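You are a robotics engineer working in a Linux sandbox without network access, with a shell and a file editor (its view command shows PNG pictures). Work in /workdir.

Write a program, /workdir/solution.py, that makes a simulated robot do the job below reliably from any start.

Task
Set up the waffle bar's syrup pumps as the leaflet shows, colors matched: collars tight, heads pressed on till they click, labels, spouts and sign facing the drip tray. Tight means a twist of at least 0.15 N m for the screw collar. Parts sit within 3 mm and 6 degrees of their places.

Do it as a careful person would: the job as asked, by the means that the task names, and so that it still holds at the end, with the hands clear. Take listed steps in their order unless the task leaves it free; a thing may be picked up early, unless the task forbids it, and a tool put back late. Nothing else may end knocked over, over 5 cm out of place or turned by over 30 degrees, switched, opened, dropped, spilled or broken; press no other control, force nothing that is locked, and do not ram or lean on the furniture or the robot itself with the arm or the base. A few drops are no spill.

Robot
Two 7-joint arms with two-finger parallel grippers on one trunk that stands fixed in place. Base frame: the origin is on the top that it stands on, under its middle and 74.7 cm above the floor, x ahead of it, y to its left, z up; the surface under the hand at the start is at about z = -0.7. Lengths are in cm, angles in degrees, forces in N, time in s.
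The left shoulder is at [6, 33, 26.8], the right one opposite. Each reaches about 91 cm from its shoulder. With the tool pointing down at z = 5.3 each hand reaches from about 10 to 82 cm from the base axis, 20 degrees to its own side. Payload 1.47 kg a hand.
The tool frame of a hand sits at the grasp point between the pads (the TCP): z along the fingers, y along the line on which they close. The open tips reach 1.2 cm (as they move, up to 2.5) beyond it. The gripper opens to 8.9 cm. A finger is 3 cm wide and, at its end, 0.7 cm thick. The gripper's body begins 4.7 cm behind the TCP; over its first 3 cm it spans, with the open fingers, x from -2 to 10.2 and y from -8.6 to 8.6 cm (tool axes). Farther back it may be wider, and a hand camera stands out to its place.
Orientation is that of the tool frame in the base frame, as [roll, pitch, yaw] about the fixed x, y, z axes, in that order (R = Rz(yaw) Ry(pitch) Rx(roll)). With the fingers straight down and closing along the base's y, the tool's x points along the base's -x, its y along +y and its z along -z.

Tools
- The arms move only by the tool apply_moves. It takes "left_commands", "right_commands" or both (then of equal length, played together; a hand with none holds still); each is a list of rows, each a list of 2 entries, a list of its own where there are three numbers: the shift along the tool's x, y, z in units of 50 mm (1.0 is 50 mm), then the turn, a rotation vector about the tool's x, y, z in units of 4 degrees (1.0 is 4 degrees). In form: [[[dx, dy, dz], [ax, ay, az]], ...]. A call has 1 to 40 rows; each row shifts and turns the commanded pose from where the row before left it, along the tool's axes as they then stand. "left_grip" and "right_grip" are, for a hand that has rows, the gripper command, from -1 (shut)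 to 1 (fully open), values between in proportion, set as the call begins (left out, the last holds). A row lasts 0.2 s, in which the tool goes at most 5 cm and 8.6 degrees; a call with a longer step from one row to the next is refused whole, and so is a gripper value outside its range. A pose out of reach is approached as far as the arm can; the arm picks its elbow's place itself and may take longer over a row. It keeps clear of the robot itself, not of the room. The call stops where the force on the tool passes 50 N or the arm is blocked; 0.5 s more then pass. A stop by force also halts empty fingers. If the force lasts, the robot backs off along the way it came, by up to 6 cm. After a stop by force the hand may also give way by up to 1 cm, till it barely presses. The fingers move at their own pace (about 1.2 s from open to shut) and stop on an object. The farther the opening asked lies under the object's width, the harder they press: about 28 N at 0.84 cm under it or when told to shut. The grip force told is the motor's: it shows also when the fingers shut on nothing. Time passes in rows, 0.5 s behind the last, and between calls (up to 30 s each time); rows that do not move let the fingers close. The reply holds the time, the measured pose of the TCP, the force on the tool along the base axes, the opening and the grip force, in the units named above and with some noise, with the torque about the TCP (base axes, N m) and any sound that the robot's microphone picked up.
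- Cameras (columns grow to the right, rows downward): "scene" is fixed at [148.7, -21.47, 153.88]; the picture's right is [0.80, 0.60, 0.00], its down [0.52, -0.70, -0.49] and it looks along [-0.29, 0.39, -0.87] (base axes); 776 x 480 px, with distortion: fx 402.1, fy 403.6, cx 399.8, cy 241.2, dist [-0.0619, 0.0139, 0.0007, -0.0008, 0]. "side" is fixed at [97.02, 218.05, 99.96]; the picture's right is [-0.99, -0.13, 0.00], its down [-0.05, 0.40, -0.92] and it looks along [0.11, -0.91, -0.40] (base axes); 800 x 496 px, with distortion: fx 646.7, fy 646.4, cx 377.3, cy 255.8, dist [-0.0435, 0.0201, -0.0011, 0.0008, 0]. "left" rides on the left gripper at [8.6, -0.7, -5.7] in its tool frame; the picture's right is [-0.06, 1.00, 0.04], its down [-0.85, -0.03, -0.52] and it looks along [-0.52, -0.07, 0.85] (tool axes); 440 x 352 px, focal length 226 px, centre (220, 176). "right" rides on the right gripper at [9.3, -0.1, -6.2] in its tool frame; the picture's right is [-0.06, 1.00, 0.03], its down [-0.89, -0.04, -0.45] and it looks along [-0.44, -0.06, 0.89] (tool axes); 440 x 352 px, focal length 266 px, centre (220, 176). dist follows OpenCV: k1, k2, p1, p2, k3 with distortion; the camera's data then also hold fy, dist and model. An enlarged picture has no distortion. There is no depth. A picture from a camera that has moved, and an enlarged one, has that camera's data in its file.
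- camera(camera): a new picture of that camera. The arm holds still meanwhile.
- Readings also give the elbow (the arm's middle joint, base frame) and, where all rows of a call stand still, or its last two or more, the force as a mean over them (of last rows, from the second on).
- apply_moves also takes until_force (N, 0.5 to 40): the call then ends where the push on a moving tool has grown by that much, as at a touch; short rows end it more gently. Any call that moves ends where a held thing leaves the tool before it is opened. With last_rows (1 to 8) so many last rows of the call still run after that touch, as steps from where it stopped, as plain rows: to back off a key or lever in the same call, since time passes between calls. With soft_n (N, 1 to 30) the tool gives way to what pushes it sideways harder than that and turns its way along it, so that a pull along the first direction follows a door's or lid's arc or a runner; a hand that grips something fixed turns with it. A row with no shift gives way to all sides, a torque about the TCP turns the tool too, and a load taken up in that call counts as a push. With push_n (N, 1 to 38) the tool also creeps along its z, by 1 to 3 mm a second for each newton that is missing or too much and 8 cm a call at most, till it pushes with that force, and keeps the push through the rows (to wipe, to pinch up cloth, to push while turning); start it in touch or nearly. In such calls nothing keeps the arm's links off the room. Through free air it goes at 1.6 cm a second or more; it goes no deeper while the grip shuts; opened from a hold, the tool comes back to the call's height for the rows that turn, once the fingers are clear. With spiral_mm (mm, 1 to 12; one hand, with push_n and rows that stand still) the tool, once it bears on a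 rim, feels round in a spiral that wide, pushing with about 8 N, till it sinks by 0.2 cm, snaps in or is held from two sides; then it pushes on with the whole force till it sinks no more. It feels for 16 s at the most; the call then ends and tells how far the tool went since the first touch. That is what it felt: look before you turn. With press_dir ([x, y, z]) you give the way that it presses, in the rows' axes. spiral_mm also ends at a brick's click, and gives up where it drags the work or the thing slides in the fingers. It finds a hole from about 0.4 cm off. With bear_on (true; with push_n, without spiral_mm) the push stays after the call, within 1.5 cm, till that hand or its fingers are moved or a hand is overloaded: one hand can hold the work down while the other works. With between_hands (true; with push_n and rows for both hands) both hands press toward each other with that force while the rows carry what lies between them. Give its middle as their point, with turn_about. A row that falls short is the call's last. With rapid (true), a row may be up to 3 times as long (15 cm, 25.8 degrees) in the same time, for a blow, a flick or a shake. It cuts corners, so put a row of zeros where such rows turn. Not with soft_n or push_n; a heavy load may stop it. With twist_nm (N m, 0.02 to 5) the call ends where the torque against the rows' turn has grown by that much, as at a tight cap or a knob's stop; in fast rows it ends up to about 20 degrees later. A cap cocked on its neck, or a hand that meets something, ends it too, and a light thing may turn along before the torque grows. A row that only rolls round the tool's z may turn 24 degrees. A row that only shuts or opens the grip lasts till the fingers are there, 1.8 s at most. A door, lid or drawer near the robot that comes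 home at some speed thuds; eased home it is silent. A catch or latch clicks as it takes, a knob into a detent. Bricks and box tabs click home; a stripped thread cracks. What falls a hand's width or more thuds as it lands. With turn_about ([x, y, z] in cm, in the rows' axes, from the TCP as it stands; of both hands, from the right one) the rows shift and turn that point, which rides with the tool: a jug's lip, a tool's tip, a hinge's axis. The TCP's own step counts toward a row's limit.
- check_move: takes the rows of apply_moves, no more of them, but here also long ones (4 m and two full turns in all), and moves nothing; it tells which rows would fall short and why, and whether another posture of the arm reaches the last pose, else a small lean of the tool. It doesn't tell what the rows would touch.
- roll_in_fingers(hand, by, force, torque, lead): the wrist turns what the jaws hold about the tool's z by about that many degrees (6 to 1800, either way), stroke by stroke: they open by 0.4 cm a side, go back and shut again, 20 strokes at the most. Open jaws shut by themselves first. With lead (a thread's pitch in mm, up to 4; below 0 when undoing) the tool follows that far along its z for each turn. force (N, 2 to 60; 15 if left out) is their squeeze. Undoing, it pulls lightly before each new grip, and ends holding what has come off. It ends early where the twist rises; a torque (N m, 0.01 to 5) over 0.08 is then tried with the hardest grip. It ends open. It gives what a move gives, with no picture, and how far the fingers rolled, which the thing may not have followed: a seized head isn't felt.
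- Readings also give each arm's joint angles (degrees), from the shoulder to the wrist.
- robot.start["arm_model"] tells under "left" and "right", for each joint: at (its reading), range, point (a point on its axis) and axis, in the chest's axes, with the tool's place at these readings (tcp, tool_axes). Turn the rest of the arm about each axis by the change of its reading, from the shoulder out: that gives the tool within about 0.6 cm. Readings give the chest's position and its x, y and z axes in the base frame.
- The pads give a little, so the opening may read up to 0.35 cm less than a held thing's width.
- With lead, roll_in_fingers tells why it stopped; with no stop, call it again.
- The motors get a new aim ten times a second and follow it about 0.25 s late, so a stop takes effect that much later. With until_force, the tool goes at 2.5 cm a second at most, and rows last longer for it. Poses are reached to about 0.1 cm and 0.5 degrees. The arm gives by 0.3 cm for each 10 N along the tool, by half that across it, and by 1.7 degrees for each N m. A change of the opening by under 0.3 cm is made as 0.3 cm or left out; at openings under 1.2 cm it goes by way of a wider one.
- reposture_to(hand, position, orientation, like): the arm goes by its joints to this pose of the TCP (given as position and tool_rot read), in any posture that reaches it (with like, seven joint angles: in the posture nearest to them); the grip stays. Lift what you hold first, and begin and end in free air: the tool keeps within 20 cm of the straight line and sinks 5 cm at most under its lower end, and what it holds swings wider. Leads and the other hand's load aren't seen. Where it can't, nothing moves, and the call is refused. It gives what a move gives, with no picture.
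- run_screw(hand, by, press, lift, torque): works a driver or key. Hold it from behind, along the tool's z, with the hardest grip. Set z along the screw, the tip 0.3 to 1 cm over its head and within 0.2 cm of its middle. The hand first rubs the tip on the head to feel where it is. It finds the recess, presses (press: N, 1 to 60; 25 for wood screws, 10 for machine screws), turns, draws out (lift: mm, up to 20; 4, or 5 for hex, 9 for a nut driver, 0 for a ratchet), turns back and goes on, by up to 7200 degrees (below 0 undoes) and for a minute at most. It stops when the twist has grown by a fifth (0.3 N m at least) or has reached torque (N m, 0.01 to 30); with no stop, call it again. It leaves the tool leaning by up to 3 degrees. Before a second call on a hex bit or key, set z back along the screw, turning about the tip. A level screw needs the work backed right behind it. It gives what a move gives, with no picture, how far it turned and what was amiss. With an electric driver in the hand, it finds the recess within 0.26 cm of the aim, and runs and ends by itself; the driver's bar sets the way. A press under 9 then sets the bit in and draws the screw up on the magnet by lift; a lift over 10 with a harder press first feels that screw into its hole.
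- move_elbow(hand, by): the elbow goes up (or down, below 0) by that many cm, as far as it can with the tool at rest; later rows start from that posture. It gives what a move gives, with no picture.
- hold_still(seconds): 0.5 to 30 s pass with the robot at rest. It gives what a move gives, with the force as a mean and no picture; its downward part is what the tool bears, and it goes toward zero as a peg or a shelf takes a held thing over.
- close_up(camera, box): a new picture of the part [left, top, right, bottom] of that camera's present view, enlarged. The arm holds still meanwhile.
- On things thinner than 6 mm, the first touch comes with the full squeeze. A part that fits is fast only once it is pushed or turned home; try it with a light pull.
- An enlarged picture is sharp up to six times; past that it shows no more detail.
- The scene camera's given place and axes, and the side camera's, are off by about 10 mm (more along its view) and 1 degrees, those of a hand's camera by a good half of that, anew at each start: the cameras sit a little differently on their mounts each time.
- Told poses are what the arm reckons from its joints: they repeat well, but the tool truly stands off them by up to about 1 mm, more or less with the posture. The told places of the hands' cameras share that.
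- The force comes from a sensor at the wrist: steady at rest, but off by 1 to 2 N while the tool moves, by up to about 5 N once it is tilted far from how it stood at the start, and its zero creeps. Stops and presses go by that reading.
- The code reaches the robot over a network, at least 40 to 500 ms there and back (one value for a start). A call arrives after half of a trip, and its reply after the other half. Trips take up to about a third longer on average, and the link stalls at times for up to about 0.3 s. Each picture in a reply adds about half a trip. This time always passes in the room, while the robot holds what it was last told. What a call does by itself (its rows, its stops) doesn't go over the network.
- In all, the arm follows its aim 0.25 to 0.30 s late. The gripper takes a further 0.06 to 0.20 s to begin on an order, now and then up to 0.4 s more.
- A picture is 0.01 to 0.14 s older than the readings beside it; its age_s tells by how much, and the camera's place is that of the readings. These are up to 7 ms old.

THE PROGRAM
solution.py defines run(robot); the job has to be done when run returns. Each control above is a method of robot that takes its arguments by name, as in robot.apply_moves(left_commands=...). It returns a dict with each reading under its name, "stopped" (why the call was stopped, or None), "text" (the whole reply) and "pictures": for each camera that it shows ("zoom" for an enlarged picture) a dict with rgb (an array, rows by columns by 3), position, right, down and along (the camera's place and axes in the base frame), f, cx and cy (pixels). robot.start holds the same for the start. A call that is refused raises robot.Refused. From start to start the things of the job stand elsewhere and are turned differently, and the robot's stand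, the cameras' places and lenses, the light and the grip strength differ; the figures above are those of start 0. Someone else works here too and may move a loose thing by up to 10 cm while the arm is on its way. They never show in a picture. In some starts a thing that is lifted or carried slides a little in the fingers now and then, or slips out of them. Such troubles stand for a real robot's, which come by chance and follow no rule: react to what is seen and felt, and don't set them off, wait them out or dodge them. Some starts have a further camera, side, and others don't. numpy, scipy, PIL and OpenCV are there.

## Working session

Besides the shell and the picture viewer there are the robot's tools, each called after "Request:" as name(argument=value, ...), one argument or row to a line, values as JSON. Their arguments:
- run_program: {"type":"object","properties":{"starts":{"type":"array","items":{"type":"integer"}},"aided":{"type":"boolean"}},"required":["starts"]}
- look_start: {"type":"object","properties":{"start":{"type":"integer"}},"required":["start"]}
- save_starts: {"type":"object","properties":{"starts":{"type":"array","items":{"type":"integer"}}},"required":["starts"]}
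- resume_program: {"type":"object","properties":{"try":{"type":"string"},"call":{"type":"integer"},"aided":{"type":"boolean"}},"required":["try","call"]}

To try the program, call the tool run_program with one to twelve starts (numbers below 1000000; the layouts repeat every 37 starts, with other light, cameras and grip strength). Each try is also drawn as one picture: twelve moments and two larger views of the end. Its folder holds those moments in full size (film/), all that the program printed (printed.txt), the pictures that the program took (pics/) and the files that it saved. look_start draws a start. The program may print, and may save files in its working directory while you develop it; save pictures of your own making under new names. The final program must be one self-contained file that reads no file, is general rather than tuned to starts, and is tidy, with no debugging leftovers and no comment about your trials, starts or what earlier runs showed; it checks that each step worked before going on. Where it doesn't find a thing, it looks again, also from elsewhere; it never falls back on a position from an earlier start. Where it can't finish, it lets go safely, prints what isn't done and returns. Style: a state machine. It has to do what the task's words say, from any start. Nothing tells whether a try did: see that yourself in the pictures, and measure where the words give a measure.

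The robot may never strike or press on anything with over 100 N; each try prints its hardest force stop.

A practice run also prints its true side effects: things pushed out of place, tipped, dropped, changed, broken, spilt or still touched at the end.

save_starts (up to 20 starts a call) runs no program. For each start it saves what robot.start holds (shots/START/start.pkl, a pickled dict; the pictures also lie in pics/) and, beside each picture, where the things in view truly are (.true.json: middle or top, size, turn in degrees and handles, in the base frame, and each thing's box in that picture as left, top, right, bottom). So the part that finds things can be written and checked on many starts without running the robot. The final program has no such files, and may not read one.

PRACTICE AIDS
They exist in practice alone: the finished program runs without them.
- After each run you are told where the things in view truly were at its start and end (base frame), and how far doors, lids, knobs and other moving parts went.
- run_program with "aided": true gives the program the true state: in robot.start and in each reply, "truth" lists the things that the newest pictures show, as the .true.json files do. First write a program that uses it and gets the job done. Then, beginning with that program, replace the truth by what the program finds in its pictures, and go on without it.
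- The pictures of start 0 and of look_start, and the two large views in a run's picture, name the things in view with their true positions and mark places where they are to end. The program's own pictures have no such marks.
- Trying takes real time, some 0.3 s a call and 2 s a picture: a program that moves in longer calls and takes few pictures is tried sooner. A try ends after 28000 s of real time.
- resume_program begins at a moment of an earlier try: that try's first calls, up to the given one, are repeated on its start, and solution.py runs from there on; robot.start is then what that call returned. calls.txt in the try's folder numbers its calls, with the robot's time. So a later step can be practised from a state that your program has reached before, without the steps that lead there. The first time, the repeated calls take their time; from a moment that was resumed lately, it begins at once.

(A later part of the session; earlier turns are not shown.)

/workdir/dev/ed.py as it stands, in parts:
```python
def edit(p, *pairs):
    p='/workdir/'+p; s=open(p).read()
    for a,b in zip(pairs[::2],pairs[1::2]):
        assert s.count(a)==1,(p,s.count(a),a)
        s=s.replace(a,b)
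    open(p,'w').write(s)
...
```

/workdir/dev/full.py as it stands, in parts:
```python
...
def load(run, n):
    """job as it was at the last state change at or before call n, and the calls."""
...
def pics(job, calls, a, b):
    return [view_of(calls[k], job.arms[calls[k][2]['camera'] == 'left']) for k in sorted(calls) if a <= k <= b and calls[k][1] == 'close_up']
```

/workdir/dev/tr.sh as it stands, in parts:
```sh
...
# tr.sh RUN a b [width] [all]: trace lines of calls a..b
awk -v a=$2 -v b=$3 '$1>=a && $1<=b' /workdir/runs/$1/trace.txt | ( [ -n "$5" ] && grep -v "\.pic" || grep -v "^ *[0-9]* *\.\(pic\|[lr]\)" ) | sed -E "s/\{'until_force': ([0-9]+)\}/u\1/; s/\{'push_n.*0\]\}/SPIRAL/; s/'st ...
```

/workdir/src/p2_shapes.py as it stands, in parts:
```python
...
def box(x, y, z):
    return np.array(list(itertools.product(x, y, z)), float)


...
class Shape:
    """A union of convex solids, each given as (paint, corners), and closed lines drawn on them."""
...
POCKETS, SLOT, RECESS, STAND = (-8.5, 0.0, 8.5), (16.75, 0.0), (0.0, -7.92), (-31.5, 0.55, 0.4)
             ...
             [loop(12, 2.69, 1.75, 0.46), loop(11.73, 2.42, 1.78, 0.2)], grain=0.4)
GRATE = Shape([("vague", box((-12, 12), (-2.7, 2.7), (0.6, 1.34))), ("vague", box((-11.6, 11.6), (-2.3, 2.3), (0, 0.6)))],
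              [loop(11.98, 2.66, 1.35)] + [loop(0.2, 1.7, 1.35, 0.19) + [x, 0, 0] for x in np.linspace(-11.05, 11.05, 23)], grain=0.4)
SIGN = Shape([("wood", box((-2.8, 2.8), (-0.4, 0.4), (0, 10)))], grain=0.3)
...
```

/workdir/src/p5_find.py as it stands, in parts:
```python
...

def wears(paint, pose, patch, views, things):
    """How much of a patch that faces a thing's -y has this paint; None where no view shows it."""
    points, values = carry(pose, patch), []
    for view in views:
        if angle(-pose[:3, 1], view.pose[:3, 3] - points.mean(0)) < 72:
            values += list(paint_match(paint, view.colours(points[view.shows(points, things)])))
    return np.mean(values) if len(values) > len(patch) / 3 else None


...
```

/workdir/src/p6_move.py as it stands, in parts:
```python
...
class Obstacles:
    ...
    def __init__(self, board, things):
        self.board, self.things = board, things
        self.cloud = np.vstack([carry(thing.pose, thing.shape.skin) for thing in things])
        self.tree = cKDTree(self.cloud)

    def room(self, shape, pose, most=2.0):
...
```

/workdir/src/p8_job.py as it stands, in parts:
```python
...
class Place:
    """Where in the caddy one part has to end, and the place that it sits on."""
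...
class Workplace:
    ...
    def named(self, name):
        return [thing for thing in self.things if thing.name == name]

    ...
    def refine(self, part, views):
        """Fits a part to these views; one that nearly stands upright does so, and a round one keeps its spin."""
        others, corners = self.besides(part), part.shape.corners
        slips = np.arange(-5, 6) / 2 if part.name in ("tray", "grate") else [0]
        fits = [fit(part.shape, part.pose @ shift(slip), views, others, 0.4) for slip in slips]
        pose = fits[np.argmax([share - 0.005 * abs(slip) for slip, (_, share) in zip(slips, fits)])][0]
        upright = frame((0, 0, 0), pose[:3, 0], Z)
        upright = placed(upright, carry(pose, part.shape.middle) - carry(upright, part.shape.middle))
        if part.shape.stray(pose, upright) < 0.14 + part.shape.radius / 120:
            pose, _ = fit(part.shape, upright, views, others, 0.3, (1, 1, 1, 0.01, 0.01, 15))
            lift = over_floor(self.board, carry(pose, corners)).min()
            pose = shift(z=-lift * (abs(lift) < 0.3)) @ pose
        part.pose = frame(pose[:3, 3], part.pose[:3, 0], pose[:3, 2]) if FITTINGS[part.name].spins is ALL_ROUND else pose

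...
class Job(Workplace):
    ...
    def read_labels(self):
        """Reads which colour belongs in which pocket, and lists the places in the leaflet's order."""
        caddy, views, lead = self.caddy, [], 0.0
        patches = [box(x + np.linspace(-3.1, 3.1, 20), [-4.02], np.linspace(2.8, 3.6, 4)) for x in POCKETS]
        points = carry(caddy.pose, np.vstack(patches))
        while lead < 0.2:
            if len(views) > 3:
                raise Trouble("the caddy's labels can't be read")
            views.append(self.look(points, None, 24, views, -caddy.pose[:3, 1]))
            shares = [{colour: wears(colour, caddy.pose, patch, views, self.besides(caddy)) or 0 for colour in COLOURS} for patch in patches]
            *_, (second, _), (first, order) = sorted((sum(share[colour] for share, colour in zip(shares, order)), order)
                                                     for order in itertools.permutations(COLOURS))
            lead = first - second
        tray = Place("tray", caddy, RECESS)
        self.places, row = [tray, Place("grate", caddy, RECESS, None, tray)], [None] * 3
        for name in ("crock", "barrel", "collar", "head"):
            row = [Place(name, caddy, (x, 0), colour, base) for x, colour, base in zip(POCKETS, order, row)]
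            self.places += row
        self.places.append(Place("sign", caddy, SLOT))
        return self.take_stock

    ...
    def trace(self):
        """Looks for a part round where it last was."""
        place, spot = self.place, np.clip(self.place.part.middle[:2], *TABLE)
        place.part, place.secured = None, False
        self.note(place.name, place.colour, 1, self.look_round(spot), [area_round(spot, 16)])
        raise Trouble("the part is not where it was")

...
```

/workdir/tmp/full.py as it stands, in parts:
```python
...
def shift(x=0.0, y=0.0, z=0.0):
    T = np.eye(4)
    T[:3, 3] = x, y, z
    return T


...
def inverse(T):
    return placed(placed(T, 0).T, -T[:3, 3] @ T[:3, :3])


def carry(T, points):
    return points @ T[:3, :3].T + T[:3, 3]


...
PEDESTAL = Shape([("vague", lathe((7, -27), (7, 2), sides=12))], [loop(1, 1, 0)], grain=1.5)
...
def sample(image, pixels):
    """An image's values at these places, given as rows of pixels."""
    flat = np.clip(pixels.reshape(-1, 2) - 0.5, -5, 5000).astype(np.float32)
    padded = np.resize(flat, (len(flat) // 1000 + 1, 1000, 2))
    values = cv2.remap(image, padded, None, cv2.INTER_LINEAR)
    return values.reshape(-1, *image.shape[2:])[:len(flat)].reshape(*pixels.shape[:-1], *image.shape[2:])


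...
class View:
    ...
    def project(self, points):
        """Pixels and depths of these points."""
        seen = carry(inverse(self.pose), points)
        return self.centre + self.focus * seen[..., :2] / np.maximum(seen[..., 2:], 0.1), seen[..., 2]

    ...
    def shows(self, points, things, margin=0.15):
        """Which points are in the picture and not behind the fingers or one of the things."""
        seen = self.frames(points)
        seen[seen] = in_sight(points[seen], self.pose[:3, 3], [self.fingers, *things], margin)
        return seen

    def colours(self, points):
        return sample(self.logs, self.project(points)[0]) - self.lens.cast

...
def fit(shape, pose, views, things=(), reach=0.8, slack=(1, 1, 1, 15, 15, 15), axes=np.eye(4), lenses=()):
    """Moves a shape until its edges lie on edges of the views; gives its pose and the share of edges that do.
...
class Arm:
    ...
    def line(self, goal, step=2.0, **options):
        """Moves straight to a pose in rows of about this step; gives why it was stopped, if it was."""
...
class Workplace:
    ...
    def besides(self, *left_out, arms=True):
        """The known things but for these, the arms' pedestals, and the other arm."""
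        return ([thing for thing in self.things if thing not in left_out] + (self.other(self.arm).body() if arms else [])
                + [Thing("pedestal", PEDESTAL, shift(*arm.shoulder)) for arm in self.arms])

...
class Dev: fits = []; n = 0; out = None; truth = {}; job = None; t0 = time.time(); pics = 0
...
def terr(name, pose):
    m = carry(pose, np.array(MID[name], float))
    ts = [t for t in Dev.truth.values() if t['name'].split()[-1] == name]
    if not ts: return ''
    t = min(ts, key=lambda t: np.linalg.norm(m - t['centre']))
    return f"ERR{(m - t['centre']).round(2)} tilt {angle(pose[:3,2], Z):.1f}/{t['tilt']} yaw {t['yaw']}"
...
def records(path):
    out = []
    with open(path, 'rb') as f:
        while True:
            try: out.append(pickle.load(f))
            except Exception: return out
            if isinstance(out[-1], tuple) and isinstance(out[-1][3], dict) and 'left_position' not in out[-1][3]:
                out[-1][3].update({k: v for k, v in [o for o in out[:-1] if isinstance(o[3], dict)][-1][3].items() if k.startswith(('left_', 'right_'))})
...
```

View /workdir/tmp/m.png

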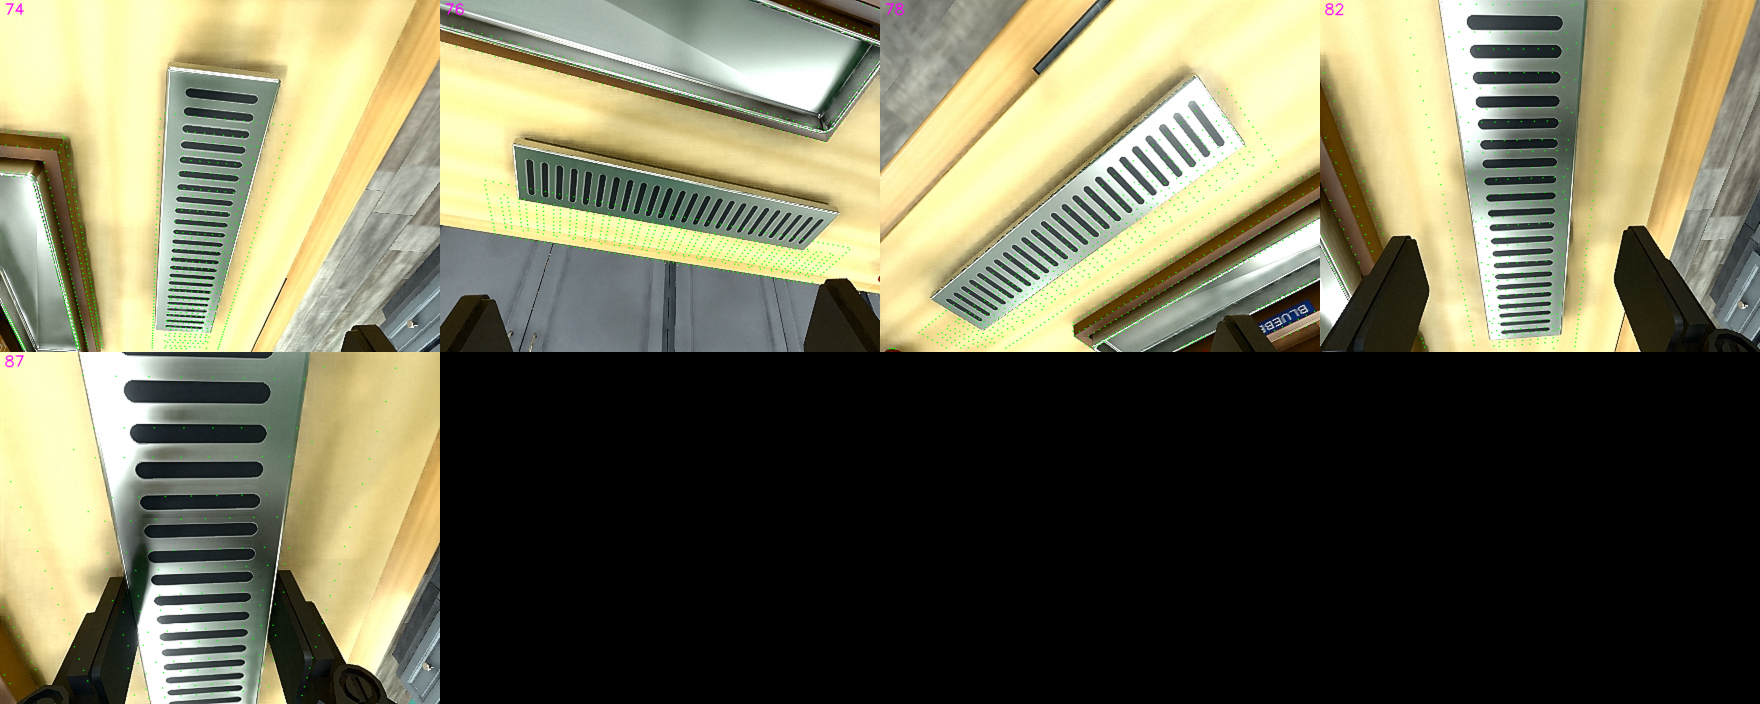

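```bash
cd /workdir && python - <<'E'
from dev.ed import *
edit('src/p6_move.py','''        self.tree = cKDTree(self.cloud)
''','''        self.tree = cKDTree(self.cloud[np.concatenate([np.full(len(thing.shape.skin), thing.shape is not PEDESTAL) for thing in things])])
''')
E
for r in 197 201 206; do echo "#### $r"; awk '/== carry_over \[grate/{p=1} /== (choose|recover)/{p=0} p' runs/027_start$r/trace.txt | grep -v "\.pic\|repos\|==" | sed -E "s/\{'until_force': ([0-9]+)\}/u\1/; s/\{'push_n.*0\]\}/SPIRAL/; s/'stopped': //; s/  +/ /g; s/ pump's//; s/\[ /[/g" | grep -v "^ *[0-9]* \.[lr] apply [0-9]* \[" | cut -c1-230; done | head -120
```

```text
#### 197
 107 .r apply 16 u10 [51.95, -8.34, 6.62] [-179.9, -0.1, 89.4] F [-0.2, 0.1, -0.5] w 5.41 
 108 caddy 1 share 0.67 [-0.05 0.07] 0.4 stray 0.18 
 109 hold 0.93 0.94 vs grasp [0.01 0. -0.09] [0. 0. 0.] ERR[-0.05 4.17 -0.1 ] tilt 0.1/0 yaw 89.0
 110 .r apply 3 u5 [51.96, -8.3, 5.83] [-179.9, -0.1, 89.4] F [-0.5, -0.2, -0.6] w 5.41 
 111 !r apply 15 u4 [52.03, -8.25, 5.2] [-180.0, 0.1, 89.4] F [-0.2, 0.1, 0.4] w 5.41 {'TOUCH'}
 111 above 0.6
 112 !r apply 4 SPIRAL
 112 above 0.58
 112 TROUBLE the part does not go in
 145 .r apply 16 u10 [51.99, -8.27, 6.68] [-179.9, -0.1, -90.5] F [-0.2, 0.0, -0.8] w 5.41 
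 146 caddy 1 share 0.72 [-0.22 0.01] 0.6 stray 0.37 
 147 hold 0.92 0.92 vs grasp [0.01 0. -0.07] [0. 0. 0.] ERR[-0.11 0.02 -0.06] tilt 0.1/0 yaw -91.0
 148 .r apply 3 u5 [51.73, -8.34, 5.84] [180.0, -0.2, -91.0] F [0.1, 0.0, -1.1] w 5.41 
 149 !r apply 16 u4 [51.79, -8.32, 5.19] [-180.0, -0.4, -91.0] F [-0.1, 0.2, 0.3] w 5.41 {'TOUCH'}
 149 above 0.57
 150 !r apply 4 SPIRAL [52.3, -7.46, 5.2] [-179.8, -0.1, -93.6] F [-2.3, 1.2, 6.8] w 5.41 {'the right tool went since the first touch': [0.5, 0.84, 0.03]}
 150 above 0.58
 150 TROUBLE the part does not go in
 177 .r apply 16 u10 [51.71, -8.39, 6.75] [-179.9, 0.1, -91.1] F [0.0, 0.2, -1.0] w 5.41 
 178 caddy 1 share 0.72 [-0. -0.03] 0.0 stray 0.03 
 179 hold 0.9 0.91 vs grasp [0.01 0. -0.02] [0. 0. 0.] ERR[-0.09 0.4 -0.04] tilt 0.1/1 yaw -91.0
 180 .r apply 3 u5 [51.76, -8.36, 5.95] [-179.9, 0.0, -91.1] F [-0.2, 0.3, -0.8] w 5.41 
 181 !r apply 15 u4 [51.77, -8.34, 5.18] [179.9, -0.6, -91.2] F [-0.1, 0.1, 0.4] w 5.41 {'TOUCH'}
 181 above 0.51
 182 .r apply 1 {'right_grip': 0.37} [51.77, -8.35, 5.17] [-179.8, 0.1, -91.2] F [-0.1, 0.2, 0.1] w 6.12 
 185 .r apply 1 {'right_grip': 1.0} [51.71, -8.34, 13.52] [-180.0, 0.0, -91.2] F [-0.1, 0.4, 0.1] w 8.87 
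 191 caddy 2 share 0.69 [-0.04 0.08] 0.2 stray 0.16 ERR[-0.08 -0.04 -0.02] tilt 0.0/0 yaw 89.0
 191 search grate [0.81] [51.67 -8.72 2.22] z[0.01 0.03 1. ] yaw-91.3 ERR[-0.12 0.1 -0.08] tilt 1.7/1 yaw -91.0 0.2s
 191 refine grate [51.67 -8.77 2.22] z[0.01 0.03 1. ] yaw-91.3 ERR[-0.12 0.05 -0.08] tilt 1.6/1 yaw -91.0
 191 misfit [0.38 0.68 1.59]
 191 TROUBLE the part does not sit right
 210 .r apply 16 u10 [51.75, -7.38, 6.94] [179.8, 0.1, -91.0] F [-0.4, 0.2, -0.7] w 5.41 
 211 caddy 1 share 0.70 [-0.01 0. ] 0.0 stray 0.01 
 212 hold 0.91 0.93 vs grasp [-0.05 0. 0.13] [0. 0. 0.] ERR[-0.07 0.47 -0.01] tilt 0.2/2 yaw 88.0
 213 .r apply 3 u5 [51.76, -7.36, 6.15] [179.8, 0.1, -91.0] F [-0.2, 0.2, -1.0] w 5.41 
 214 !r apply 16 u4 [51.72, -7.46, 5.36] [179.9, -0.1, -91.1] F [-0.6, 0.2, -1.2] w 5.41 {'TOUCH'}
 214 above 0.54
 215 !r apply 4 SPIRAL [51.03, -8.2, 5.06] [178.8, -0.2, -89.1] F [4.7, 9.4, 4.9] w 5.44 {'the right tool went since the first touch': [-0.8, -0.78, -0.1]}
 215 above 0.24
 216 .r apply 1 {'right_grip': 0.37} [51.14, -8.23, 4.97] [179.1, -0.2, -89.3] F [3.0, 0.8, -2.5] w 6.09 
 219 .r apply 1 {'right_grip': 1.0} [50.78, -8.66, 12.93] [178.6, -0.3, -87.4] F [-0.4, 0.4, 0.1] w 8.84 
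 225 caddy 2 share 0.67 [-0.94 -0.31] 0.9 stray 1.33 ERR[-0.12 0.02 -0.02] tilt 0.0/0 yaw 90.0
 225 search grate [0.76] [50.94 -9.3 2.15] z[0.01 0.03 1. ] yaw89.5 ERR[-0.16 0.42 -0.15] tilt 2.1/2 yaw 90.0 0.2s
 225 refine grate [50.94 -9.69 2.2 ] z[0.01 0.03 1. ] yaw89.5 ERR[-0.16 0.02 -0.1 ] tilt 1.6/2 yaw 90.0
 225 misfit [1.13 0.66 1.6 ]
 225 TROUBLE the part does not sit right
 244 .r apply 16 u10 [50.78, -8.46, 6.99] [-180.0, 0.1, -90.3] F [-0.3, 0.3, -0.8] w 5.41 
 245 caddy 1 share 0.75 [0.03 -0.05] 0.2 stray 0.11 
 246 hold 0.86 0.85 vs grasp [0.06 0. 0.23] [0. 0. 0.] ERR[-0.12 0.48 -0.05] tilt 0.1/1 yaw 90.0
 247 .r apply 3 u5 [50.78, -8.45, 6.14] [-180.0, 0.1, -90.3] F [-0.6, 0.2, -1.0] w 5.41 
 248 !r apply 15 u4 [50.81, -8.43, 5.58] [180.0, -0.3, -90.3] F [-0.1, 0.1, -0.2] w 5.41 {'TOUCH'}
 248 above 0.66
 249 !r apply 4 SPIRAL [50.77, -8.81, 4.84] [179.3, 1.5, -93.9] F [0.3, 0.4, 0.0] w 5.41 {'it sank and bears again, or is held from two sides', 'the right tool went since the first touch': [-0.07, -0.4, -0.35]}
 249 above -0.08
 250 .r apply 1 {'right_grip': 0.71} [50.78, -8.81, 4.85] [179.3, 1.5, -93.9] F [-0.5, 0.3, 0.0] w 7.63 
 253 .r apply 1 {'right_grip': 1.0} [50.81, -8.91, 13.1] [179.3, 1.5, -93.9] F [-0.3, 0.6, 0.4] w 8.87 
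 259 caddy 2 share 0.41 [-0.63 -0.19] 3.5 stray 1.71 ERR[0.17 -0.02 -0.02] tilt 0.0/0 yaw 84.0
 259 search grate [0.77] [49.85 -9.5 1.9 ] z[0.02 -0. 1. ] yaw84.2 ERR[-0.14 0.1 -0. ] tilt 1.2/0 yaw 84.0 0.2s
 259 refine grate [49.88 -9.52 1.9 ] z[0. 0. 1.] yaw84.2 ERR[-0.12 0.08 0. ] tilt 0.0/0 yaw 84.0
 259 misfit [0.38 0.03 1.97]
#### 201
 94 .r apply 15 u10 [48.83, -9.55, 7.28] [179.9, -0.1, -88.0] F [-0.1, -0.1, -0.5] w 5.4 
 95 caddy 1 share 0.74 [-0.03 -0.06] 0.2 stray 0.12 
 96 hold 0.91 0.92 vs grasp [0.03 0. 0.01] [0. 0. 0.] ERR[-0.07 0.52 -0.05] tilt 0.1/1 yaw -88.0
 97 .r apply 3 u5 [48.82, -9.55, 6.45] [179.9, -0.1, -88.0] F [-0.4, -0.1, -0.6] w 5.4 
 98 !r apply 16 u4 [48.86, -9.52, 5.73] [179.6, -0.6, -88.1] F [-0.2, 0.1, 1.2] w 5.4 {'TOUCH'}
 98 above 0.56
 99 !r apply 4 SPIRAL [49.07, -9.49, 5.67] [-179.9, 0.1, -86.6] F [-2.3, -1.1, 7.9] w 5.4 {'the right tool went since the first touch': [0.21, 0.02, -0.02]}
 99 above 0.5
 100 .r apply 1 {'right_grip': 0.37} [49.06, -9.5, 5.67] [-179.9, 0.1, -86.6] F [-0.4, 0.0, 0.4] w 6.12 
 103 .r apply 1 {'right_grip': 1.0} [48.99, -9.56, 13.54] [-179.9, 0.1, -86.1] F [-0.3, 0.2, 0.3] w 8.89 
 109 caddy 2 share 0.65 [-0.27 0.04] 0.4 stray 0.37 ERR[-0.1 -0.08 -0.05] tilt 0.0/0 yaw 92.0
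 109 search grate [0.75] [48.88 -9.27 2.91] z[-0.08 0.02 1. ] yaw93.1 ERR[-0.18 0.75 -0.09] tilt 4.9/6 yaw -87.0 0.2s
 109 refine grate [48.93 -10.08 2.98] z[-0.09 0.02 1. ] yaw93.1 ERR[-0.14 -0.07 -0.03] tilt 5.1/6 yaw -87.0
 109 misfit [0.61 1.12 5.28]
 109 TROUBLE the part does not sit right
 128 .r apply 15 u10 [48.61, -11.54, 7.72] [179.8, 0.2, 92.0] F [-0.4, -0.2, -0.6] w 5.4 
 129 caddy 1 share 0.69 [0.06 0.04] 0.2 stray 0.15 
 130 hold 0.93 0.94 vs grasp [-0.06 0. 0.41] [0. 0. 0.] ERR[-0.05 -0.61 -0.01] tilt 0.3/2 yaw -88.0
 131 .r apply 3 u5 [48.62, -11.55, 6.88] [179.8, 0.2, 92.0] F [-0.6, -0.1, -0.6] w 5.4 
 132 !r apply 16 u4 [48.62, -11.53, 5.81] [179.9, -0.6, 91.7] F [-0.1, -0.3, 1.6] w 5.4 {'TOUCH'}
 132 above 0.26
 133 .r apply 1 {'right_grip': 0.71} [48.58, -11.55, 5.82] [179.9, 0.0, 91.8] F [0.3, -0.7, 2.2] w 7.67 
 136 .r apply 1 {'right_grip': 1.0} [48.57, -11.55, 13.51] [180.0, 0.0, 91.8] F [-0.6, 0.0, 0.6] w 8.89 
 142 caddy 2 share 0.68 [0.01 -0.01] 0.0 stray 0.03 ERR[-0.08 -0.1 -0.05] tilt 0.0/0 yaw 92.0
 142 search grate [0.88] [48.41 -9.46 2.65] z[0.02 -0.03 1. ] yaw91.5 ERR[-0.18 -0.48 -0.05] tilt 2.0/1 yaw -88.0 0.2s
 142 refine grate [48.41 -9.06 2.72] z[0.02 -0.03 1. ] yaw91.5 ERR[-0.18 -0.08 0.02] tilt 1.7/1 yaw -88.0
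 142 misfit [0.49 0.73 1.76]
 142 TROUBLE the part does not sit right
 167 .r apply 15 u10 [48.57, -9.58, 7.25] [179.9, -0.2, 91.8] F [-0.8, -0.1, -0.7] w 5.4 
 168 caddy 1 share 0.67 [0.04 0.04] 0.2 stray 0.14 
 169 hold 0.96 0.96 vs grasp [-0. 0. 0.01] [0. 0. 0.] ERR[-0.03 -0.07 0.03] tilt 0.2/2 yaw -88.0
 170 .r apply 3 u5 [48.58, -9.58, 6.52] [179.9, -0.2, 91.8] F [-0.6, -0.1, -0.9] w 5.4 
 171 !r apply 16 u4 [48.53, -9.6, 5.7] [-180.0, -0.2, 91.8] F [-0.7, 0.0, 0.7] w 5.4 {'TOUCH'}
 171 above 0.53
 172 !r apply 4 SPIRAL [48.83, -9.73, 5.31] [-178.9, 0.0, 92.0] F [-0.6, 0.8, 0.7] w 5.4 {'it sank and bears again, or is held from two sides', 'the right tool went since the first touch': [0.29, -0.16, -0.39]}
 172 above 0.14
 173 .r apply 1 {'right_grip': 0.37} [49.0, -9.78, 5.28] [-179.2, -0.1, 91.9] F [2.6, 0.6, -1.7] w 6.08 
 176 .r apply 1 {'right_grip': 1.0} [48.93, -9.77, 13.92] [-179.0, 0.0, 92.0] F [-0.7, -0.1, 0.1] w 8.89 
 182 caddy 2 share 0.65 [-0. -0.01] 0.1 stray 0.02 ERR[-0.1 -0.08 -0.05] tilt 0.0/0 yaw 92.0
 182 search grate [0.81] [48.73 -9.74 2.4 ] z[0.02 0. 1. ] yaw91.6 ERR[-0.16 -0.04 0. ] tilt 1.1/0 yaw -88.0 0.2s
 182 refine grate [48.74 -9.75 2.41] z[0. -0. 1.] yaw91.7 ERR[-0.16 -0.05 0.01] tilt 0.0/0 yaw -88.0
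 182 misfit [0.28 0.06 0.09]
#### 206
 107 .r apply 16 u10 [48.22, -7.64, 6.95] [179.8, -0.1, -97.1] F [0.3, 0.0, -0.7] w 5.39 
 109 hold 0.89 0.9 vs grasp [0.01 0. -0. ] [0. 0. 0.] ERR[0.41 2.65 0.04] tilt 0.2/2 yaw 83.0
 110 .r apply 3 u5 [48.19, -7.61, 6.2] [179.8, -0.1, -97.1] F [0.4, 0.0, -0.6] w 5.39 
 111 !r apply 16 u4 [48.2, -7.64, 5.55] [179.8, -0.6, -97.2] F [0.5, 0.0, 0.1] w 5.39 {'TOUCH'}
 111 above 0.63
 112 !r apply 4 SPIRAL [48.33, -8.04, 5.08] [179.5, 0.5, -96.3] F [1.2, 2.3, 4.7] w 5.39 {'the right tool went since the first touch': [0.11, -0.45, -0.4]}
 112 above 0.16
 113 .r apply 1 {'right_grip': 0.37} [48.52, -8.08, 5.0] [179.8, 0.6, -96.6] F [4.4, 1.0, -2.7] w 5.97 
 116 .r apply 1 {'right_grip': 1.0} [48.15, -8.13, 13.4] [179.3, 0.3, -93.9] F [0.4, 0.2, 0.4] w 8.87 
 122 caddy 2 share 0.69 [-0.01 -0.05] 0.1 stray 0.09 ERR[-0.05 -0.02 0.01] tilt 0.0/0 yaw 83.0
 122 search grate [0.69] [48.34 -8.02 2.19] z[0.01 0.05 1. ] yaw82.4 ERR[0.35 2.72 -0.21] tilt 3.1/2 yaw 83.0 0.2s
 122 refine grate [48.39 -7.99 2.15] z[0.01 0.06 1. ] yaw82.2 ERR[0.39 2.75 -0.25] tilt 3.3/2 yaw 83.0
 122 misfit [0.37 0.73 3.42]
 122 TROUBLE the part does not sit right
 147 .r apply 16 u10 [48.19, -7.62, 7.23] [-179.8, 0.0, 82.9] F [0.5, 0.2, -0.8] w 5.39 
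```

```bash
cd /workdir && for r in runs/02[67]_*; do echo -n "${r: -3} "; awk '/== check \[tray/{p=1} /== (choose|recover)/{p=0} p' $r/trace.txt | grep "caddy\|refine\|misfit" | sed -E "s/.*(caddy) .*share ([0-9.]+) (\[[^]]*\]) ([0-9.]+).*(ERR\[[^]]*\]).*/caddy \3 \4 \5/; s/.*refine tray.*(ERR\[[^]]*\]).*/tray \1/; s/.*misfit/misfit/" | tr '\n' ' ' | sed -E "s/  +/ /g"; awk '/== carry_over \[grate/{p=1} /== (check|recover)/{if(p)exit} p' $r/trace.txt | grep "hold\|above\|spiral" | sed -E "s/.*hold.*(ERR\[[^]]*\]).*/hold \1/; s/.*above/ab/; s/.*first touch': (\[[^]]*\]).*/sp \1/; s/.*spiral.*/sp?/" | tr '\n' ' '| sed -E "s/  +/ /g"; echo; done
```

```text
149 caddy [-0.03 -0.03] 0.1 ERR[-0.13 -0.13 -0.11] tray ERR[-0.06 -0.17 -0.18] misfit [0.12 0.07 0.16] hold ERR[-0.04 0.04 -0.12] ab 0.57 sp [-0.19, 0.37, -0.54] ab 0.02 
150 caddy [ 0.03 -0.03] 0.0 ERR[0.04 0.05 0.07] tray ERR[0.02 0.02 0.14] misfit [0.06 0.08 0.23] hold ERR[0.02 0.02 0.1 ] ab 0.59 sp [0.09, -0.21, -0.54] ab 0.04 
151 caddy [0.02 0.02] 0.1 ERR[ 0.07 0.02 -0.03] tray ERR[ 0.08 0. -0.07] misfit [0.09 0.04 0.24] hold ERR[-0.02 0.09 -0.09] ab 0.61 sp [0.12, 0.03, -0.56] ab 0.03 
156 caddy [-0.01 -0.04] 0.1 ERR[-0.05 -0.04 -0.04] tray ERR[ 0.06 -0.06 -0.02] misfit [0.09 0.03 0.03] hold ERR[-0.01 -0.11 -0.1 ] ab 0.54 sp [0.07, 0.22, -0.54] ab 0.0 
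158 caddy [-0.04 -0.11] 0.1 ERR[-0.09 -0.09 -0.13] tray ERR[-0.04 -0.09 -0.08] misfit [0.04 0.06 0.35] hold ERR[-0.03 0.07 -0.07] ab 0.57 sp [0.07, 0.36, -0.56] ab 0.0 
162 caddy [-0.07 0.03] 0.1 ERR[-0.05 0. 0.02] tray ERR[-0.06 -0.03 0.01] misfit [0.09 0.02 0.15] hold ERR[ 0.04 -0.03 -0.04] ab 0.59 sp [0.12, -0.08, -0.58] ab -0.01 
165 caddy [-0.04 -0.06] 0.1 ERR[ 0.01 -0.05 -0.04] tray ERR[ 0.02 -0.03 0.01] misfit [0.11 0.06 0.16] hold ERR[ 0.02 -0.01 -0.09] ab 0.62 sp [0.06, 0.07, -0.55] ab 0.02 
166 caddy [-0. -0.06] 0.0 ERR[-0.05 0.03 -0.06] tray ERR[ 0.05 0.03 -0.01] misfit [0.08 0.05 0.39] hold ERR[-0.05 -0.16 0.01] hold ERR[-0.04 0.12 -0.03] ab 0.18 
167 caddy [-0.01 -0.01] 0.1 ERR[ 0.01 0.02 -0.09] tray ERR[ 0.05 0.03 -0.13] misfit [0.07 0.05 0.17] hold ERR[-0.04 -0.11 -0.03] ab 0.12 
175 caddy [-0.01 0. ] 0.0 ERR[-0.02 0.05 -0. ] tray ERR[ 0.09 -0.07 0.03] misfit [0.22 0.03 0.01] hold ERR[-0.01 0.08 0.06] ab 0.39 
176 caddy [-0.02 0.01] 0.0 ERR[ 0.01 0.02 -0.04] tray ERR[ 0.01 -0. -0.03] misfit [0.07 0.01 0.03] hold ERR[-0.04 0.14 0.04] ab 0.56 sp [0.14, -0.15, -0.52] ab 0.0 
182 caddy [-0.02 -0.05] 0.0 ERR[ 0. -0.04 0.02] tray ERR[ 0.02 -0.02 0.03] misfit [0.06 0.01 0.05] hold ERR[ 0.02 -0.02 0.02] ab 0.54 sp [0.08, -0.13, -0.52] ab 0.02 
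196 caddy [-0.02 -0.02] 0.1 ERR[ 0.05 0.03 -0.08] tray ERR[ 0.02 -0.01 -0.06] misfit [0.03 0.02 0.26] hold ERR[-0.08 0.6 -0.23] ab 0.76 sp [0.03, 0.05, -0.35] ab 0.11 
197 caddy [-0.08 -0. ] 0.0 ERR[-0.12 -0.01 -0.02] tray ERR[-0.16 -0.11 -0.04] misfit [0.04 0.01 0.44] hold ERR[-0.05 4.17 -0.1 ] ab 0.6 sp [0.3, 0.03, 0.0] ab 0.58 
198 caddy [-0.01 -0. ] 0.1 ERR[-0.05 0.03 0.08] tray ERR[-0.04 -0.05 0.1 ] misfit [0.03 0.02 0.15] hold ERR[0.04 0.07 0.07] ab 0.52 sp [0.23, 0.0, -0.52] ab -0.01 
200 caddy [-0.03 -0.02] 0.0 ERR[-0.06 0.03 -0.03] tray ERR[-0. -0.03 0.01] misfit [0.06 0.04 0.04] hold ERR[ 0.01 0.58 -0.04] ab 0.6 sp [0.03, 0.65, -0.58] ab 0.02 
201 caddy [-0.06 0.01] 0.0 ERR[-0.12 -0.08 -0.05] tray ERR[-0.09 -0.14 -0.03] misfit [0.07 0.02 0.64] hold ERR[-0.07 0.52 -0.05] ab 0.56 sp [0.21, 0.02, -0.02] ab 0.5 
204 caddy [-0.02 -0.02] 0.1 ERR[ 0.02 -0.05 -0.04] tray ERR[ 0.07 -0.02 0. ] misfit [0.07 0.05 0.37] hold ERR[-0.03 0.06 0.01] ab 0.61 sp [0.04, 0.08, -0.56] ab 0.03 
205 caddy [-0.12 -0.02] 0.1 ERR[ 0.03 -0.12 -0.11] tray ERR[ 0.04 -0.11 -0.16] misfit [0.14 0.06 0.48] 
206 caddy [ 0.01 -0.03] 0.1 ERR[-0.03 0.01 0.01] tray ERR[ 0.07 -0.05 0.06] misfit [0.03 0.05 0.11] hold ERR[0.41 2.65 0.04] ab 0.63 sp [0.11, -0.45, -0.4] ab 0.16 
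207 caddy [ 0.01 -0.01] 0.0 ERR[0.02 0.08 0.03] tray ERR[ 0.02 -0.03 -0.09] misfit [0.09 0.12 0.47] hold ERR[-0.02 0.01 -0.01] ab 0.53 sp [0.18, -0.18, -0.52] ab 0.0 
208 caddy [-0.09 -0.03] 0.2 ERR[-0.05 -0.01 -0.06] tray ERR[-0.06 0. -0.07] misfit [0.1 0.02 0.23] hold ERR[ 0.06 0.12 -0.07] ab 0.55 sp [0.08, -0.09, -0.55] ab -0.01 
209 caddy [ 0.01 -0.08] 0.1 ERR[-0.01 -0.15 -0.15] tray ERR[-0.02 -0.16 -0.16] misfit [0.07 0.01 0.11] hold ERR[-0.05 0.01 -0.03] ab 0.7 sp [0.09, 0.17, -0.6] ab 0.1 
210 caddy [-0.04 0.04] 0.1 ERR[-0.04 -0.04 0.02] tray ERR[-0.02 -0.06 0.03] misfit [0.04 0.01 0.04] hold ERR[ 0.07 -0.06 0.01] ab 0.59 sp [0.14, 0.74, -0.28] ab 0.29 
```

```bash
cd /workdir && python - <<'E'
from dev.ed import *
edit('src/p2_shapes.py','''GRATE = Shape(''','''SLITS = np.linspace(-11.05, 11.05, 23)
GRATE = Shape(''','for x in np.linspace(-11.05, 11.05, 23)], grain','for x in SLITS], grain')
edit('src/p5_find.py','''def wears(''','''def onto_slits(pose, views, things):
    """The grate's pose, slid along its length until all its slits lie on dark stripes."""
    along = np.arange(-24, 24, 0.05)
    points, stripes = carry(pose, box(along, (-1.2, -0.4, 0.4, 1.2), [1.35])), 0
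    for view in views:
        light = view.colours(points).reshape(len(along), -1).mean(1)
        dark = np.minimum(np.roll(light, 10), np.roll(light, -10)) - light
        stripes += (np.tanh(dark.clip(0) / 0.1) - 0.3) * view.shows(points, things).reshape(len(along), -1).all(1)
    slips = np.arange(-12, 12, 0.05)
    return pose @ shift(slips[np.argmax(np.interp(slips[:, None, None] + SLITS[:, None] + (-0.15, 0, 0.15), along, stripes).sum((1, 2)))])


def wears(''')
edit('src/p8_job.py','''        slips = np.arange(-5, 6) / 2 if part.name in ("tray", "grate") else [0]
        fits = [fit(part.shape, part.pose @ shift(slip), views, others, 0.4) for slip in slips]
        pose = fits[np.argmax([share - 0.005 * abs(slip) for slip, (_, share) in zip(slips, fits)])][0]
''','''        slips = np.arange(-5, 6) / 2 if part.name == "tray" else [0]
        fits = [fit(part.shape, part.pose @ shift(slip), views, others, 0.4) for slip in slips]
        pose = fits[np.argmax([share - 0.005 * abs(slip) for slip, (_, share) in zip(slips, fits)])][0]
        if part.name == "grate":
            pose, _ = fit(GRATE, onto_slits(pose, views, others), views, others, 0.2)
''','''        tray = Place("tray", caddy, RECESS)
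        self.places, row = [tray, Place("grate", caddy, RECESS, None, tray)], [None] * 3''','''        self.places, row = [Place("tray", caddy, RECESS), Place("grate", caddy, np.add(RECESS, (0, -0.05)))], [None] * 3''')
E
cat > dev/t_x.py <<'E'
from dev.full import *
import glob
for f in sorted(glob.glob('runs/027_*')+glob.glob('runs/026_start1[45]*')):
    run=f[5:]
    S=records(f+'/states.pkl'); out=[]
    lines=[l for l in open(f+'/trace.txt') if '== ' in l]
    job=None
    for l,l2 in zip(lines,lines[1:]):
        if ('locate [grate' in l or 'check [grate' in l):
            a,b=int(l.split()[0]),int(l2.split()[0])
            job,calls,st=load(run,b); part=job.named('grate')
            if not part: continue
            part=part[0]
            V=pics(job,calls,a+1,b); V=V[-3:] if 'locate' in l else V[::2]
            Dev.truth=dict(enumerate(sum([v.truth for v in V],[])))
            e0=terr('grate',part.pose); res=[]
            p0=part.pose
            for s in (0,3.4,-6.5):
                part.pose=p0@shift(s); job.refine(part,V); res.append(terr('grate',part.pose).split(']')[0][3:])
            print(run[-3:],l.split()[2],b,e0.split(']')[0],'->',*res,flush=True)
E
OMP_NUM_THREADS=1 python -m dev.t_x
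```

```text
149 locate 76 ERR[-0.03 -0.17 -0.11 -> [-0.03 -0.17 -0.11 [-0.57 -5.55 -0.11 [-0.03 -0.17 -0.11
149 check 104 ERR[-0.15 -0.07 -0.05 -> [-0.15 -0.07 -0.05 [-0.11  0.34 -0.07 [ 0.12  2.23 -0.1 
150 locate 77 ERR[ 0.05 -0.01  0.07 -> [ 0.05 -0.01  0.07 [ 0.14 -2.57  0.07 [ 0.1  -1.53  0.07
150 check 105 ERR[ 0.06 -0.03  0.1  -> [ 0.06 -0.03  0.1  [0.08 0.26 0.24 [ 0.06 -0.03  0.1 
151 locate 82 ERR[-0.06  0.   -0.03 -> [-0.06  0.   -0.03 [-0.1  -1.12 -0.03 [-0.06  0.   -0.03
151 check 110 ERR[-0.09  0.02  0.07 -> [-0.09  0.02  0.07 [-0.09  0.02  0.07 [-0.09  0.02  0.07
156 locate 77 ERR[-0.03  0.03 -0.04 -> [-0.03  0.03 -0.04 [ 0.35  5.33 -0.11 [-0.11 -1.66 -0.08
156 check 105 ERR[-0.1  -0.04  0.01 -> [-0.1  -0.04  0.01 [-0.08 -1.5   0.03 [-0.   -0.55  0.02
158 locate 161 ERR[-0.05  0.07 -0.13 -> [-0.05  0.07 -0.13 [-0.   -0.42 -0.13 [ 0.01 -0.53 -0.05
158 check 189 ERR[-0.08  0.14 -0.04 -> [-0.08  0.14 -0.04 [ 0.07 -1.47 -0.11 [-0.03 -0.45 -0.1 
196 locate 94 ERR[-0.1   0.09 -0.08 -> [-0.1   0.14 -0.08 [-0.12  0.64 -0.23 [-0.09 -0.2  -0.08
196 check 122 ERR[-0.15  0.04 -0.06 -> [-0.15  0.02 -0.05 [-0.11 -0.48 -0.09 [-0.09 -0.56 -0.11
196 locate 128 ERR[-0.13  0.09 -0.07 -> [-0.13  0.09 -0.08 [-0.13  0.06 -0.08 [-0.13  0.09 -0.08
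196 check 155 ERR[-0.18 -0.05 -0.05 -> [-0.18 -0.05 -0.05 [-0.17 -0.55 -0.04 [-0.08 -0.48  0.01
197 locate 76 ERR[-0.14 -0.07 -0.02 -> [-0.14 -0.07 -0.02 [-0.14 -0.07 -0.02 [-0.14 -0.5  -0.04
197 locate 94 ERR[-0.09  3.66 -0.02 -> [-0.14  0.71 -0.02 [-0.15  0.58 -0.17 [-0.16 -0.21 -0.02
197 locate 132 ERR[-0.1  -0.1  -0.02 -> [-0.1  -0.1  -0.02 [-0.1  -0.09 -0.02 [-0.12 -0.62 -0.14
197 locate 164 ERR[-0.13  0.04 -0.02 -> [-0.13  0.03 -0.02 [-0.13  0.04 -0.02 [-0.14 -0.48 -0.02
197 check 191 ERR[-0.12  0.05 -0.08 -> [-0.13  0.04 -0.09 [-0.12  0.05 -0.08 [-0.12  0.5  -0.11
197 locate 197 ERR[-0.15 -0.03 -0.07 -> [-0.15 -0.03 -0.07 [-0.15 -0.05 -0.08 [-0.15 -0.03 -0.07
197 check 225 ERR[-0.16  0.02 -0.1  -> [-0.15  0.04 -0.1  [-0.15  0.39 -0.15 [-0.17 -1.53 -0.08
197 locate 231 ERR[-0.17 -0.04 -0.08 -> [-0.17 -0.05 -0.08 [-0.17 -0.04 -0.08 [-0.17 -0.04 -0.08
197 check 259 ERR[-0.12  0.08  0.   -> [-0.12  0.08  0.   [-0.09  0.5  -0.02 [-0.12  0.49 -0.02
197 locate 808 ERR[-0.01  0.05 -0.24 -> [-0.    0.05 -0.24 [-0.07 -0.17 -0.02 [-0.01  0.06 -0.24
197 locate 826 ERR[-0.18 -0.01 -0.26 -> [-0.17 -0.02 -0.25 [-0.17 -0.02 -0.25 [-0.08 -0.01 -0.  
198 locate 126 ERR[-0.08 -0.07  0.08 -> [-0.08 -0.07  0.08 [-0.08 -0.07  0.08 [-0.26 -5.51  0.08
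198 check 154 ERR[-0.12  0.03  0.12 -> [-0.12  0.03  0.12 [-0.12  0.03  0.12 [-0.12  0.04  0.12
200 locate 76 ERR[-0.01 -0.01 -0.03 -> [-0.01 -0.01 -0.03 [-0.01 -0.01 -0.03 [-0.02 -0.46 -0.02
200 check 104 ERR[-0.09 -0.01  0.08 -> [-0.09 -0.01  0.08 [-0.09  0.1   0.07 [-0.09  0.    0.08
201 locate 81 ERR[-0.05 -0.08 -0.05 -> [-0.05 -0.08 -0.05 [-0.05 -0.08 -0.05 [-0.05 -0.08 -0.05
201 check 109 ERR[-0.14 -0.07 -0.03 -> [-0.14 -0.03 -0.02 [-0.15  0.32 -0.09 [-0.05 -1.64 -0.01
201 locate 115 ERR[-0.1  -0.11 -0.02 -> [-0.1  -0.12 -0.02 [-0.01 -1.66 -0.01 [ 0.01 -1.5  -0.08
201 check 142 ERR[-0.18 -0.08  0.02 -> [-0.18 -0.07  0.02 [-0.41  7.47  0.06 [-0.18 -0.09  0.02
201 locate 148 ERR[-0.18 -0.11 -0.02 -> [-0.18 -0.12 -0.02 [-0.18 -0.12 -0.02 [-0.18 -0.12 -0.02
201 locate 154 ERR[-0.09 -0.09  0.05 -> [-0.09 -0.09  0.05 [-0.09 -0.09  0.05 [-0.09 -0.09  0.05
201 check 182 ERR[-0.16 -0.05  0.01 -> [-0.16 -0.05  0.01 [-0.18  0.42 -0.04 [-0.16 -0.05  0.01
204 locate 195 ERR[ 0.01 -0.08 -0.04 -> [ 0.01 -0.07 -0.04 [ 0.09 -0.62 -0.04 [ 0.19 -0.7  -0.14
204 check 223 ERR[-0.09 -0.07 -0.01 -> [-0.09 -0.1  -0.   [ 0.83 -7.57 -0.17 [-0.09 -0.1  -0.  
205 locate 78 ERR[ 0.05 -0.07 -0.11 -> [ 0.05 -0.07 -0.11 [ 0.05 -0.05 -0.11 [ 0.05 -0.07 -0.11
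205 locate 102 ERR[ 0.01  0.   -0.11 -> [ 0.01  0.01 -0.11 [ 0.01  0.01 -0.11 [ 0.01  0.01 -0.11
205 locate 126 ERR[ 0.01 -0.01 -0.11 -> [ 0.01 -0.01 -0.11 [ 0.01 -0.01 -0.11 [ 0.01 -0.01 -0.11
205 locate 153 ERR[ 0.12 -0.04 -0.11 -> [ 0.12 -0.03 -0.11 [ 0.12 -0.04 -0.11 [ 0.15 -1.46 -0.01
205 locate 177 ERR[ 0.   -0.05 -0.11 -> [ 0.   -0.05 -0.11 [-0.13  4.28 -0.13 [ 0.   -0.06 -0.11
205 locate 201 ERR[ 0.03 -0.07 -0.11 -> [ 0.03 -0.07 -0.11 [ 0.03 -0.07 -0.11 [ 0.03 -0.07 -0.11
205 locate 225 ERR[ 0.03 -0.03 -0.11 -> [ 0.03 -0.02 -0.11 [-0.16  6.28 -0.11 [ 0.03 -0.02 -0.11
205 locate 249 ERR[ 0.08 -0.04 -0.11 -> [ 0.08 -0.04 -0.11 [-0.07  5.35 -0.17 [ 0.11 -0.63 -0.11
206 locate 76 ERR[-0.06  0.04  0.01 -> [-0.06  0.04  0.01 [-0.13 -1.33 -0.03 [-0.18 -1.36 -0.02
206 locate 94 ERR[-0.02  0.05  0.01 -> [ 1.21  9.48 -0.14 [0.05 0.63 0.06 [ 0.75  5.61 -0.11
206 check 122 ERR[ 0.39  2.75 -0.25 -> [ 0.27  1.78 -0.22 [ 0.21  0.09 -0.47 [ 0.5   4.46 -0.12
206 locate 134 ERR[-0.01 -0.05  0.16 -> [-0.01 -0.03  0.16 [-0.    0.17  0.13 [-0.01 -0.05  0.16
206 check 162 ERR[-0.01  0.11  0.11 -> [-0.01  0.11  0.11 [-0.27 -2.42  0.11 [-0.73 -7.32  0.07
206 locate 168 ERR[-0.04  0.06  0.09 -> [-0.04  0.08  0.09 [-0.04  0.09  0.1  [-0.07 -0.38  0.05
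206 check 200 ERR[0.01 0.08 0.08 -> [0.01 0.08 0.08 [0.01 0.08 0.08 [0.14 1.39 0.03
207 locate 81 ERR[-0.04 -0.02  0.03 -> [-0.03 -0.03  0.03 [-0.03 -0.03  0.03 [-0.03 -0.03  0.03
207 check 109 ERR[-0.05  0.08  0.1  -> [-0.05  0.08  0.1  [-0.05  0.08  0.1  [-0.02  1.53  0.06
208 locate 77 ERR[ 0.02  0.17 -0.05 -> [ 0.02  0.17 -0.05 [-0.09  5.38 -0.05 [ 0.02  0.17 -0.05
208 check 105 ERR[0.02 0.15 0.02 -> [0.02 0.16 0.02 [ 0.1  -2.3  -0.05 [ 0.03 -0.36 -0.01
209 locate 77 ERR[-0.06  0.07 -0.14 -> [-0.06  0.07 -0.14 [-0.06 -0.4  -0.14 [-0.06  0.07 -0.14
209 check 105 ERR[-0.1   0.03  0.   -> [-0.1   0.03  0.   [-0.08  1.46 -0.02 [-0.05 -2.44 -0.01
210 locate 77 ERR[-0.   -0.01  0.02 -> [-0.01  0.12  0.02 [-0.01  0.34  0.1  [-0.06  1.29  0.02
210 locate 95 ERR[ 0.05 -0.04  0.02 -> [0.04 0.06 0.02 [ 0.05 -0.04  0.02 [ 0.11 -1.7   0.02
210 check 123 ERR[-0.05 -0.06  0.13 -> [-0.05 -0.06  0.13 [ 0.16 -0.48  0.25 [-0.11  1.38  0.13
210 locate 129 ERR[-0.03 -0.09  0.15 -> [-0.03 -0.09  0.15 [-0.05 -0.08  0.09 [-0.03 -0.07  0.15
210 check 157 ERR[-0.03 -0.18  0.13 -> [-0.03 -0.18  0.13 [ 0.01 -0.6   0.12 [ 0.08 -1.66  0.05
```

```bash
cd /workdir && cat dev/ed.py; grep -n "onto_slits\|SLITS" src/*.py | cut -c1-120; cat > dev/t_y.py <<'E'
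from dev.full import *
job,calls,st=load('027_start205',78); part=job.named('grate')[0]; V=pics(job,calls,72,78)
along=np.arange(-14,14,0.025); ims=[]
for v in V:
    P=carry(part.pose,box(along,np.arange(-3.2,3.2,.025),[1.35])).reshape(len(along),-1,3)
    im=np.ascontiguousarray(sample(v.rgb,v.project(P)[0]).transpose(1,0,2))
    for s in SLITS: cv2.line(im,(int((s+14)*40),0),(int((s+14)*40),80),(255,0,0))
    ims.append(im)
    print(v.shows(P.reshape(-1,3),job.besides(part)).mean())
cv2.imwrite('tmp/m.png',np.vstack(ims)[...,::-1])
for s in (0,.5,3.4,-6.5): print((inverse(part.pose)@onto_slits(part.pose@shift(s),V,job.besides(part)))[:3,3])
E
python -m dev.t_y
```

```text
def edit(p, *pairs):
    p='/workdir/'+p; s=open(p).read()
    for a,b in zip(pairs[::2],pairs[1::2]):
        assert s.count(a)==1,(p,s.count(a),a)
        s=s.replace(a,b)
    open(p,'w').write(s)
def method(p, name, new):
    """replace a def (any indent) by name"""
    import re
    p='/workdir/'+p; s=open(p).read()
    ms=list(re.finditer(r'^( *)def %s\('%name,s,re.M)); assert len(ms)==1,(name,len(ms))
    m=ms[0]; e=re.compile(r'\n+(?= {0,%d}\S)|\n*\Z'%len(m[1])).search(s,m.end())
    open(p,'w').write(s[:m.start()]+new.strip('\n')+s[e.start():])
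src/p2_shapes.py:146:SLITS = np.linspace(-11.05, 11.05, 23)
src/p2_shapes.py:148:              [loop(11.98, 2.66, 1.35)] + [loop(0.2, 1.7, 1.35, 0.19) + [x, 0, 0] for x in SLITS], 
src/p5_find.py:143:def onto_slits(pose, views, things):
src/p5_find.py:152:    return pose @ shift(slips[np.argmax(np.interp(slips[:, None, None] + SLITS[:, None] + (-0.15, 0, 
src/p8_job.py:210:            pose, _ = fit(GRATE, onto_slits(pose, views, others), views, others, 0.2)
1.0
1.0
1.0
[0. 0. 0.]
[ 0. -0.  0.]
[0. 0. 0.]
[0. 0. 0.]
```

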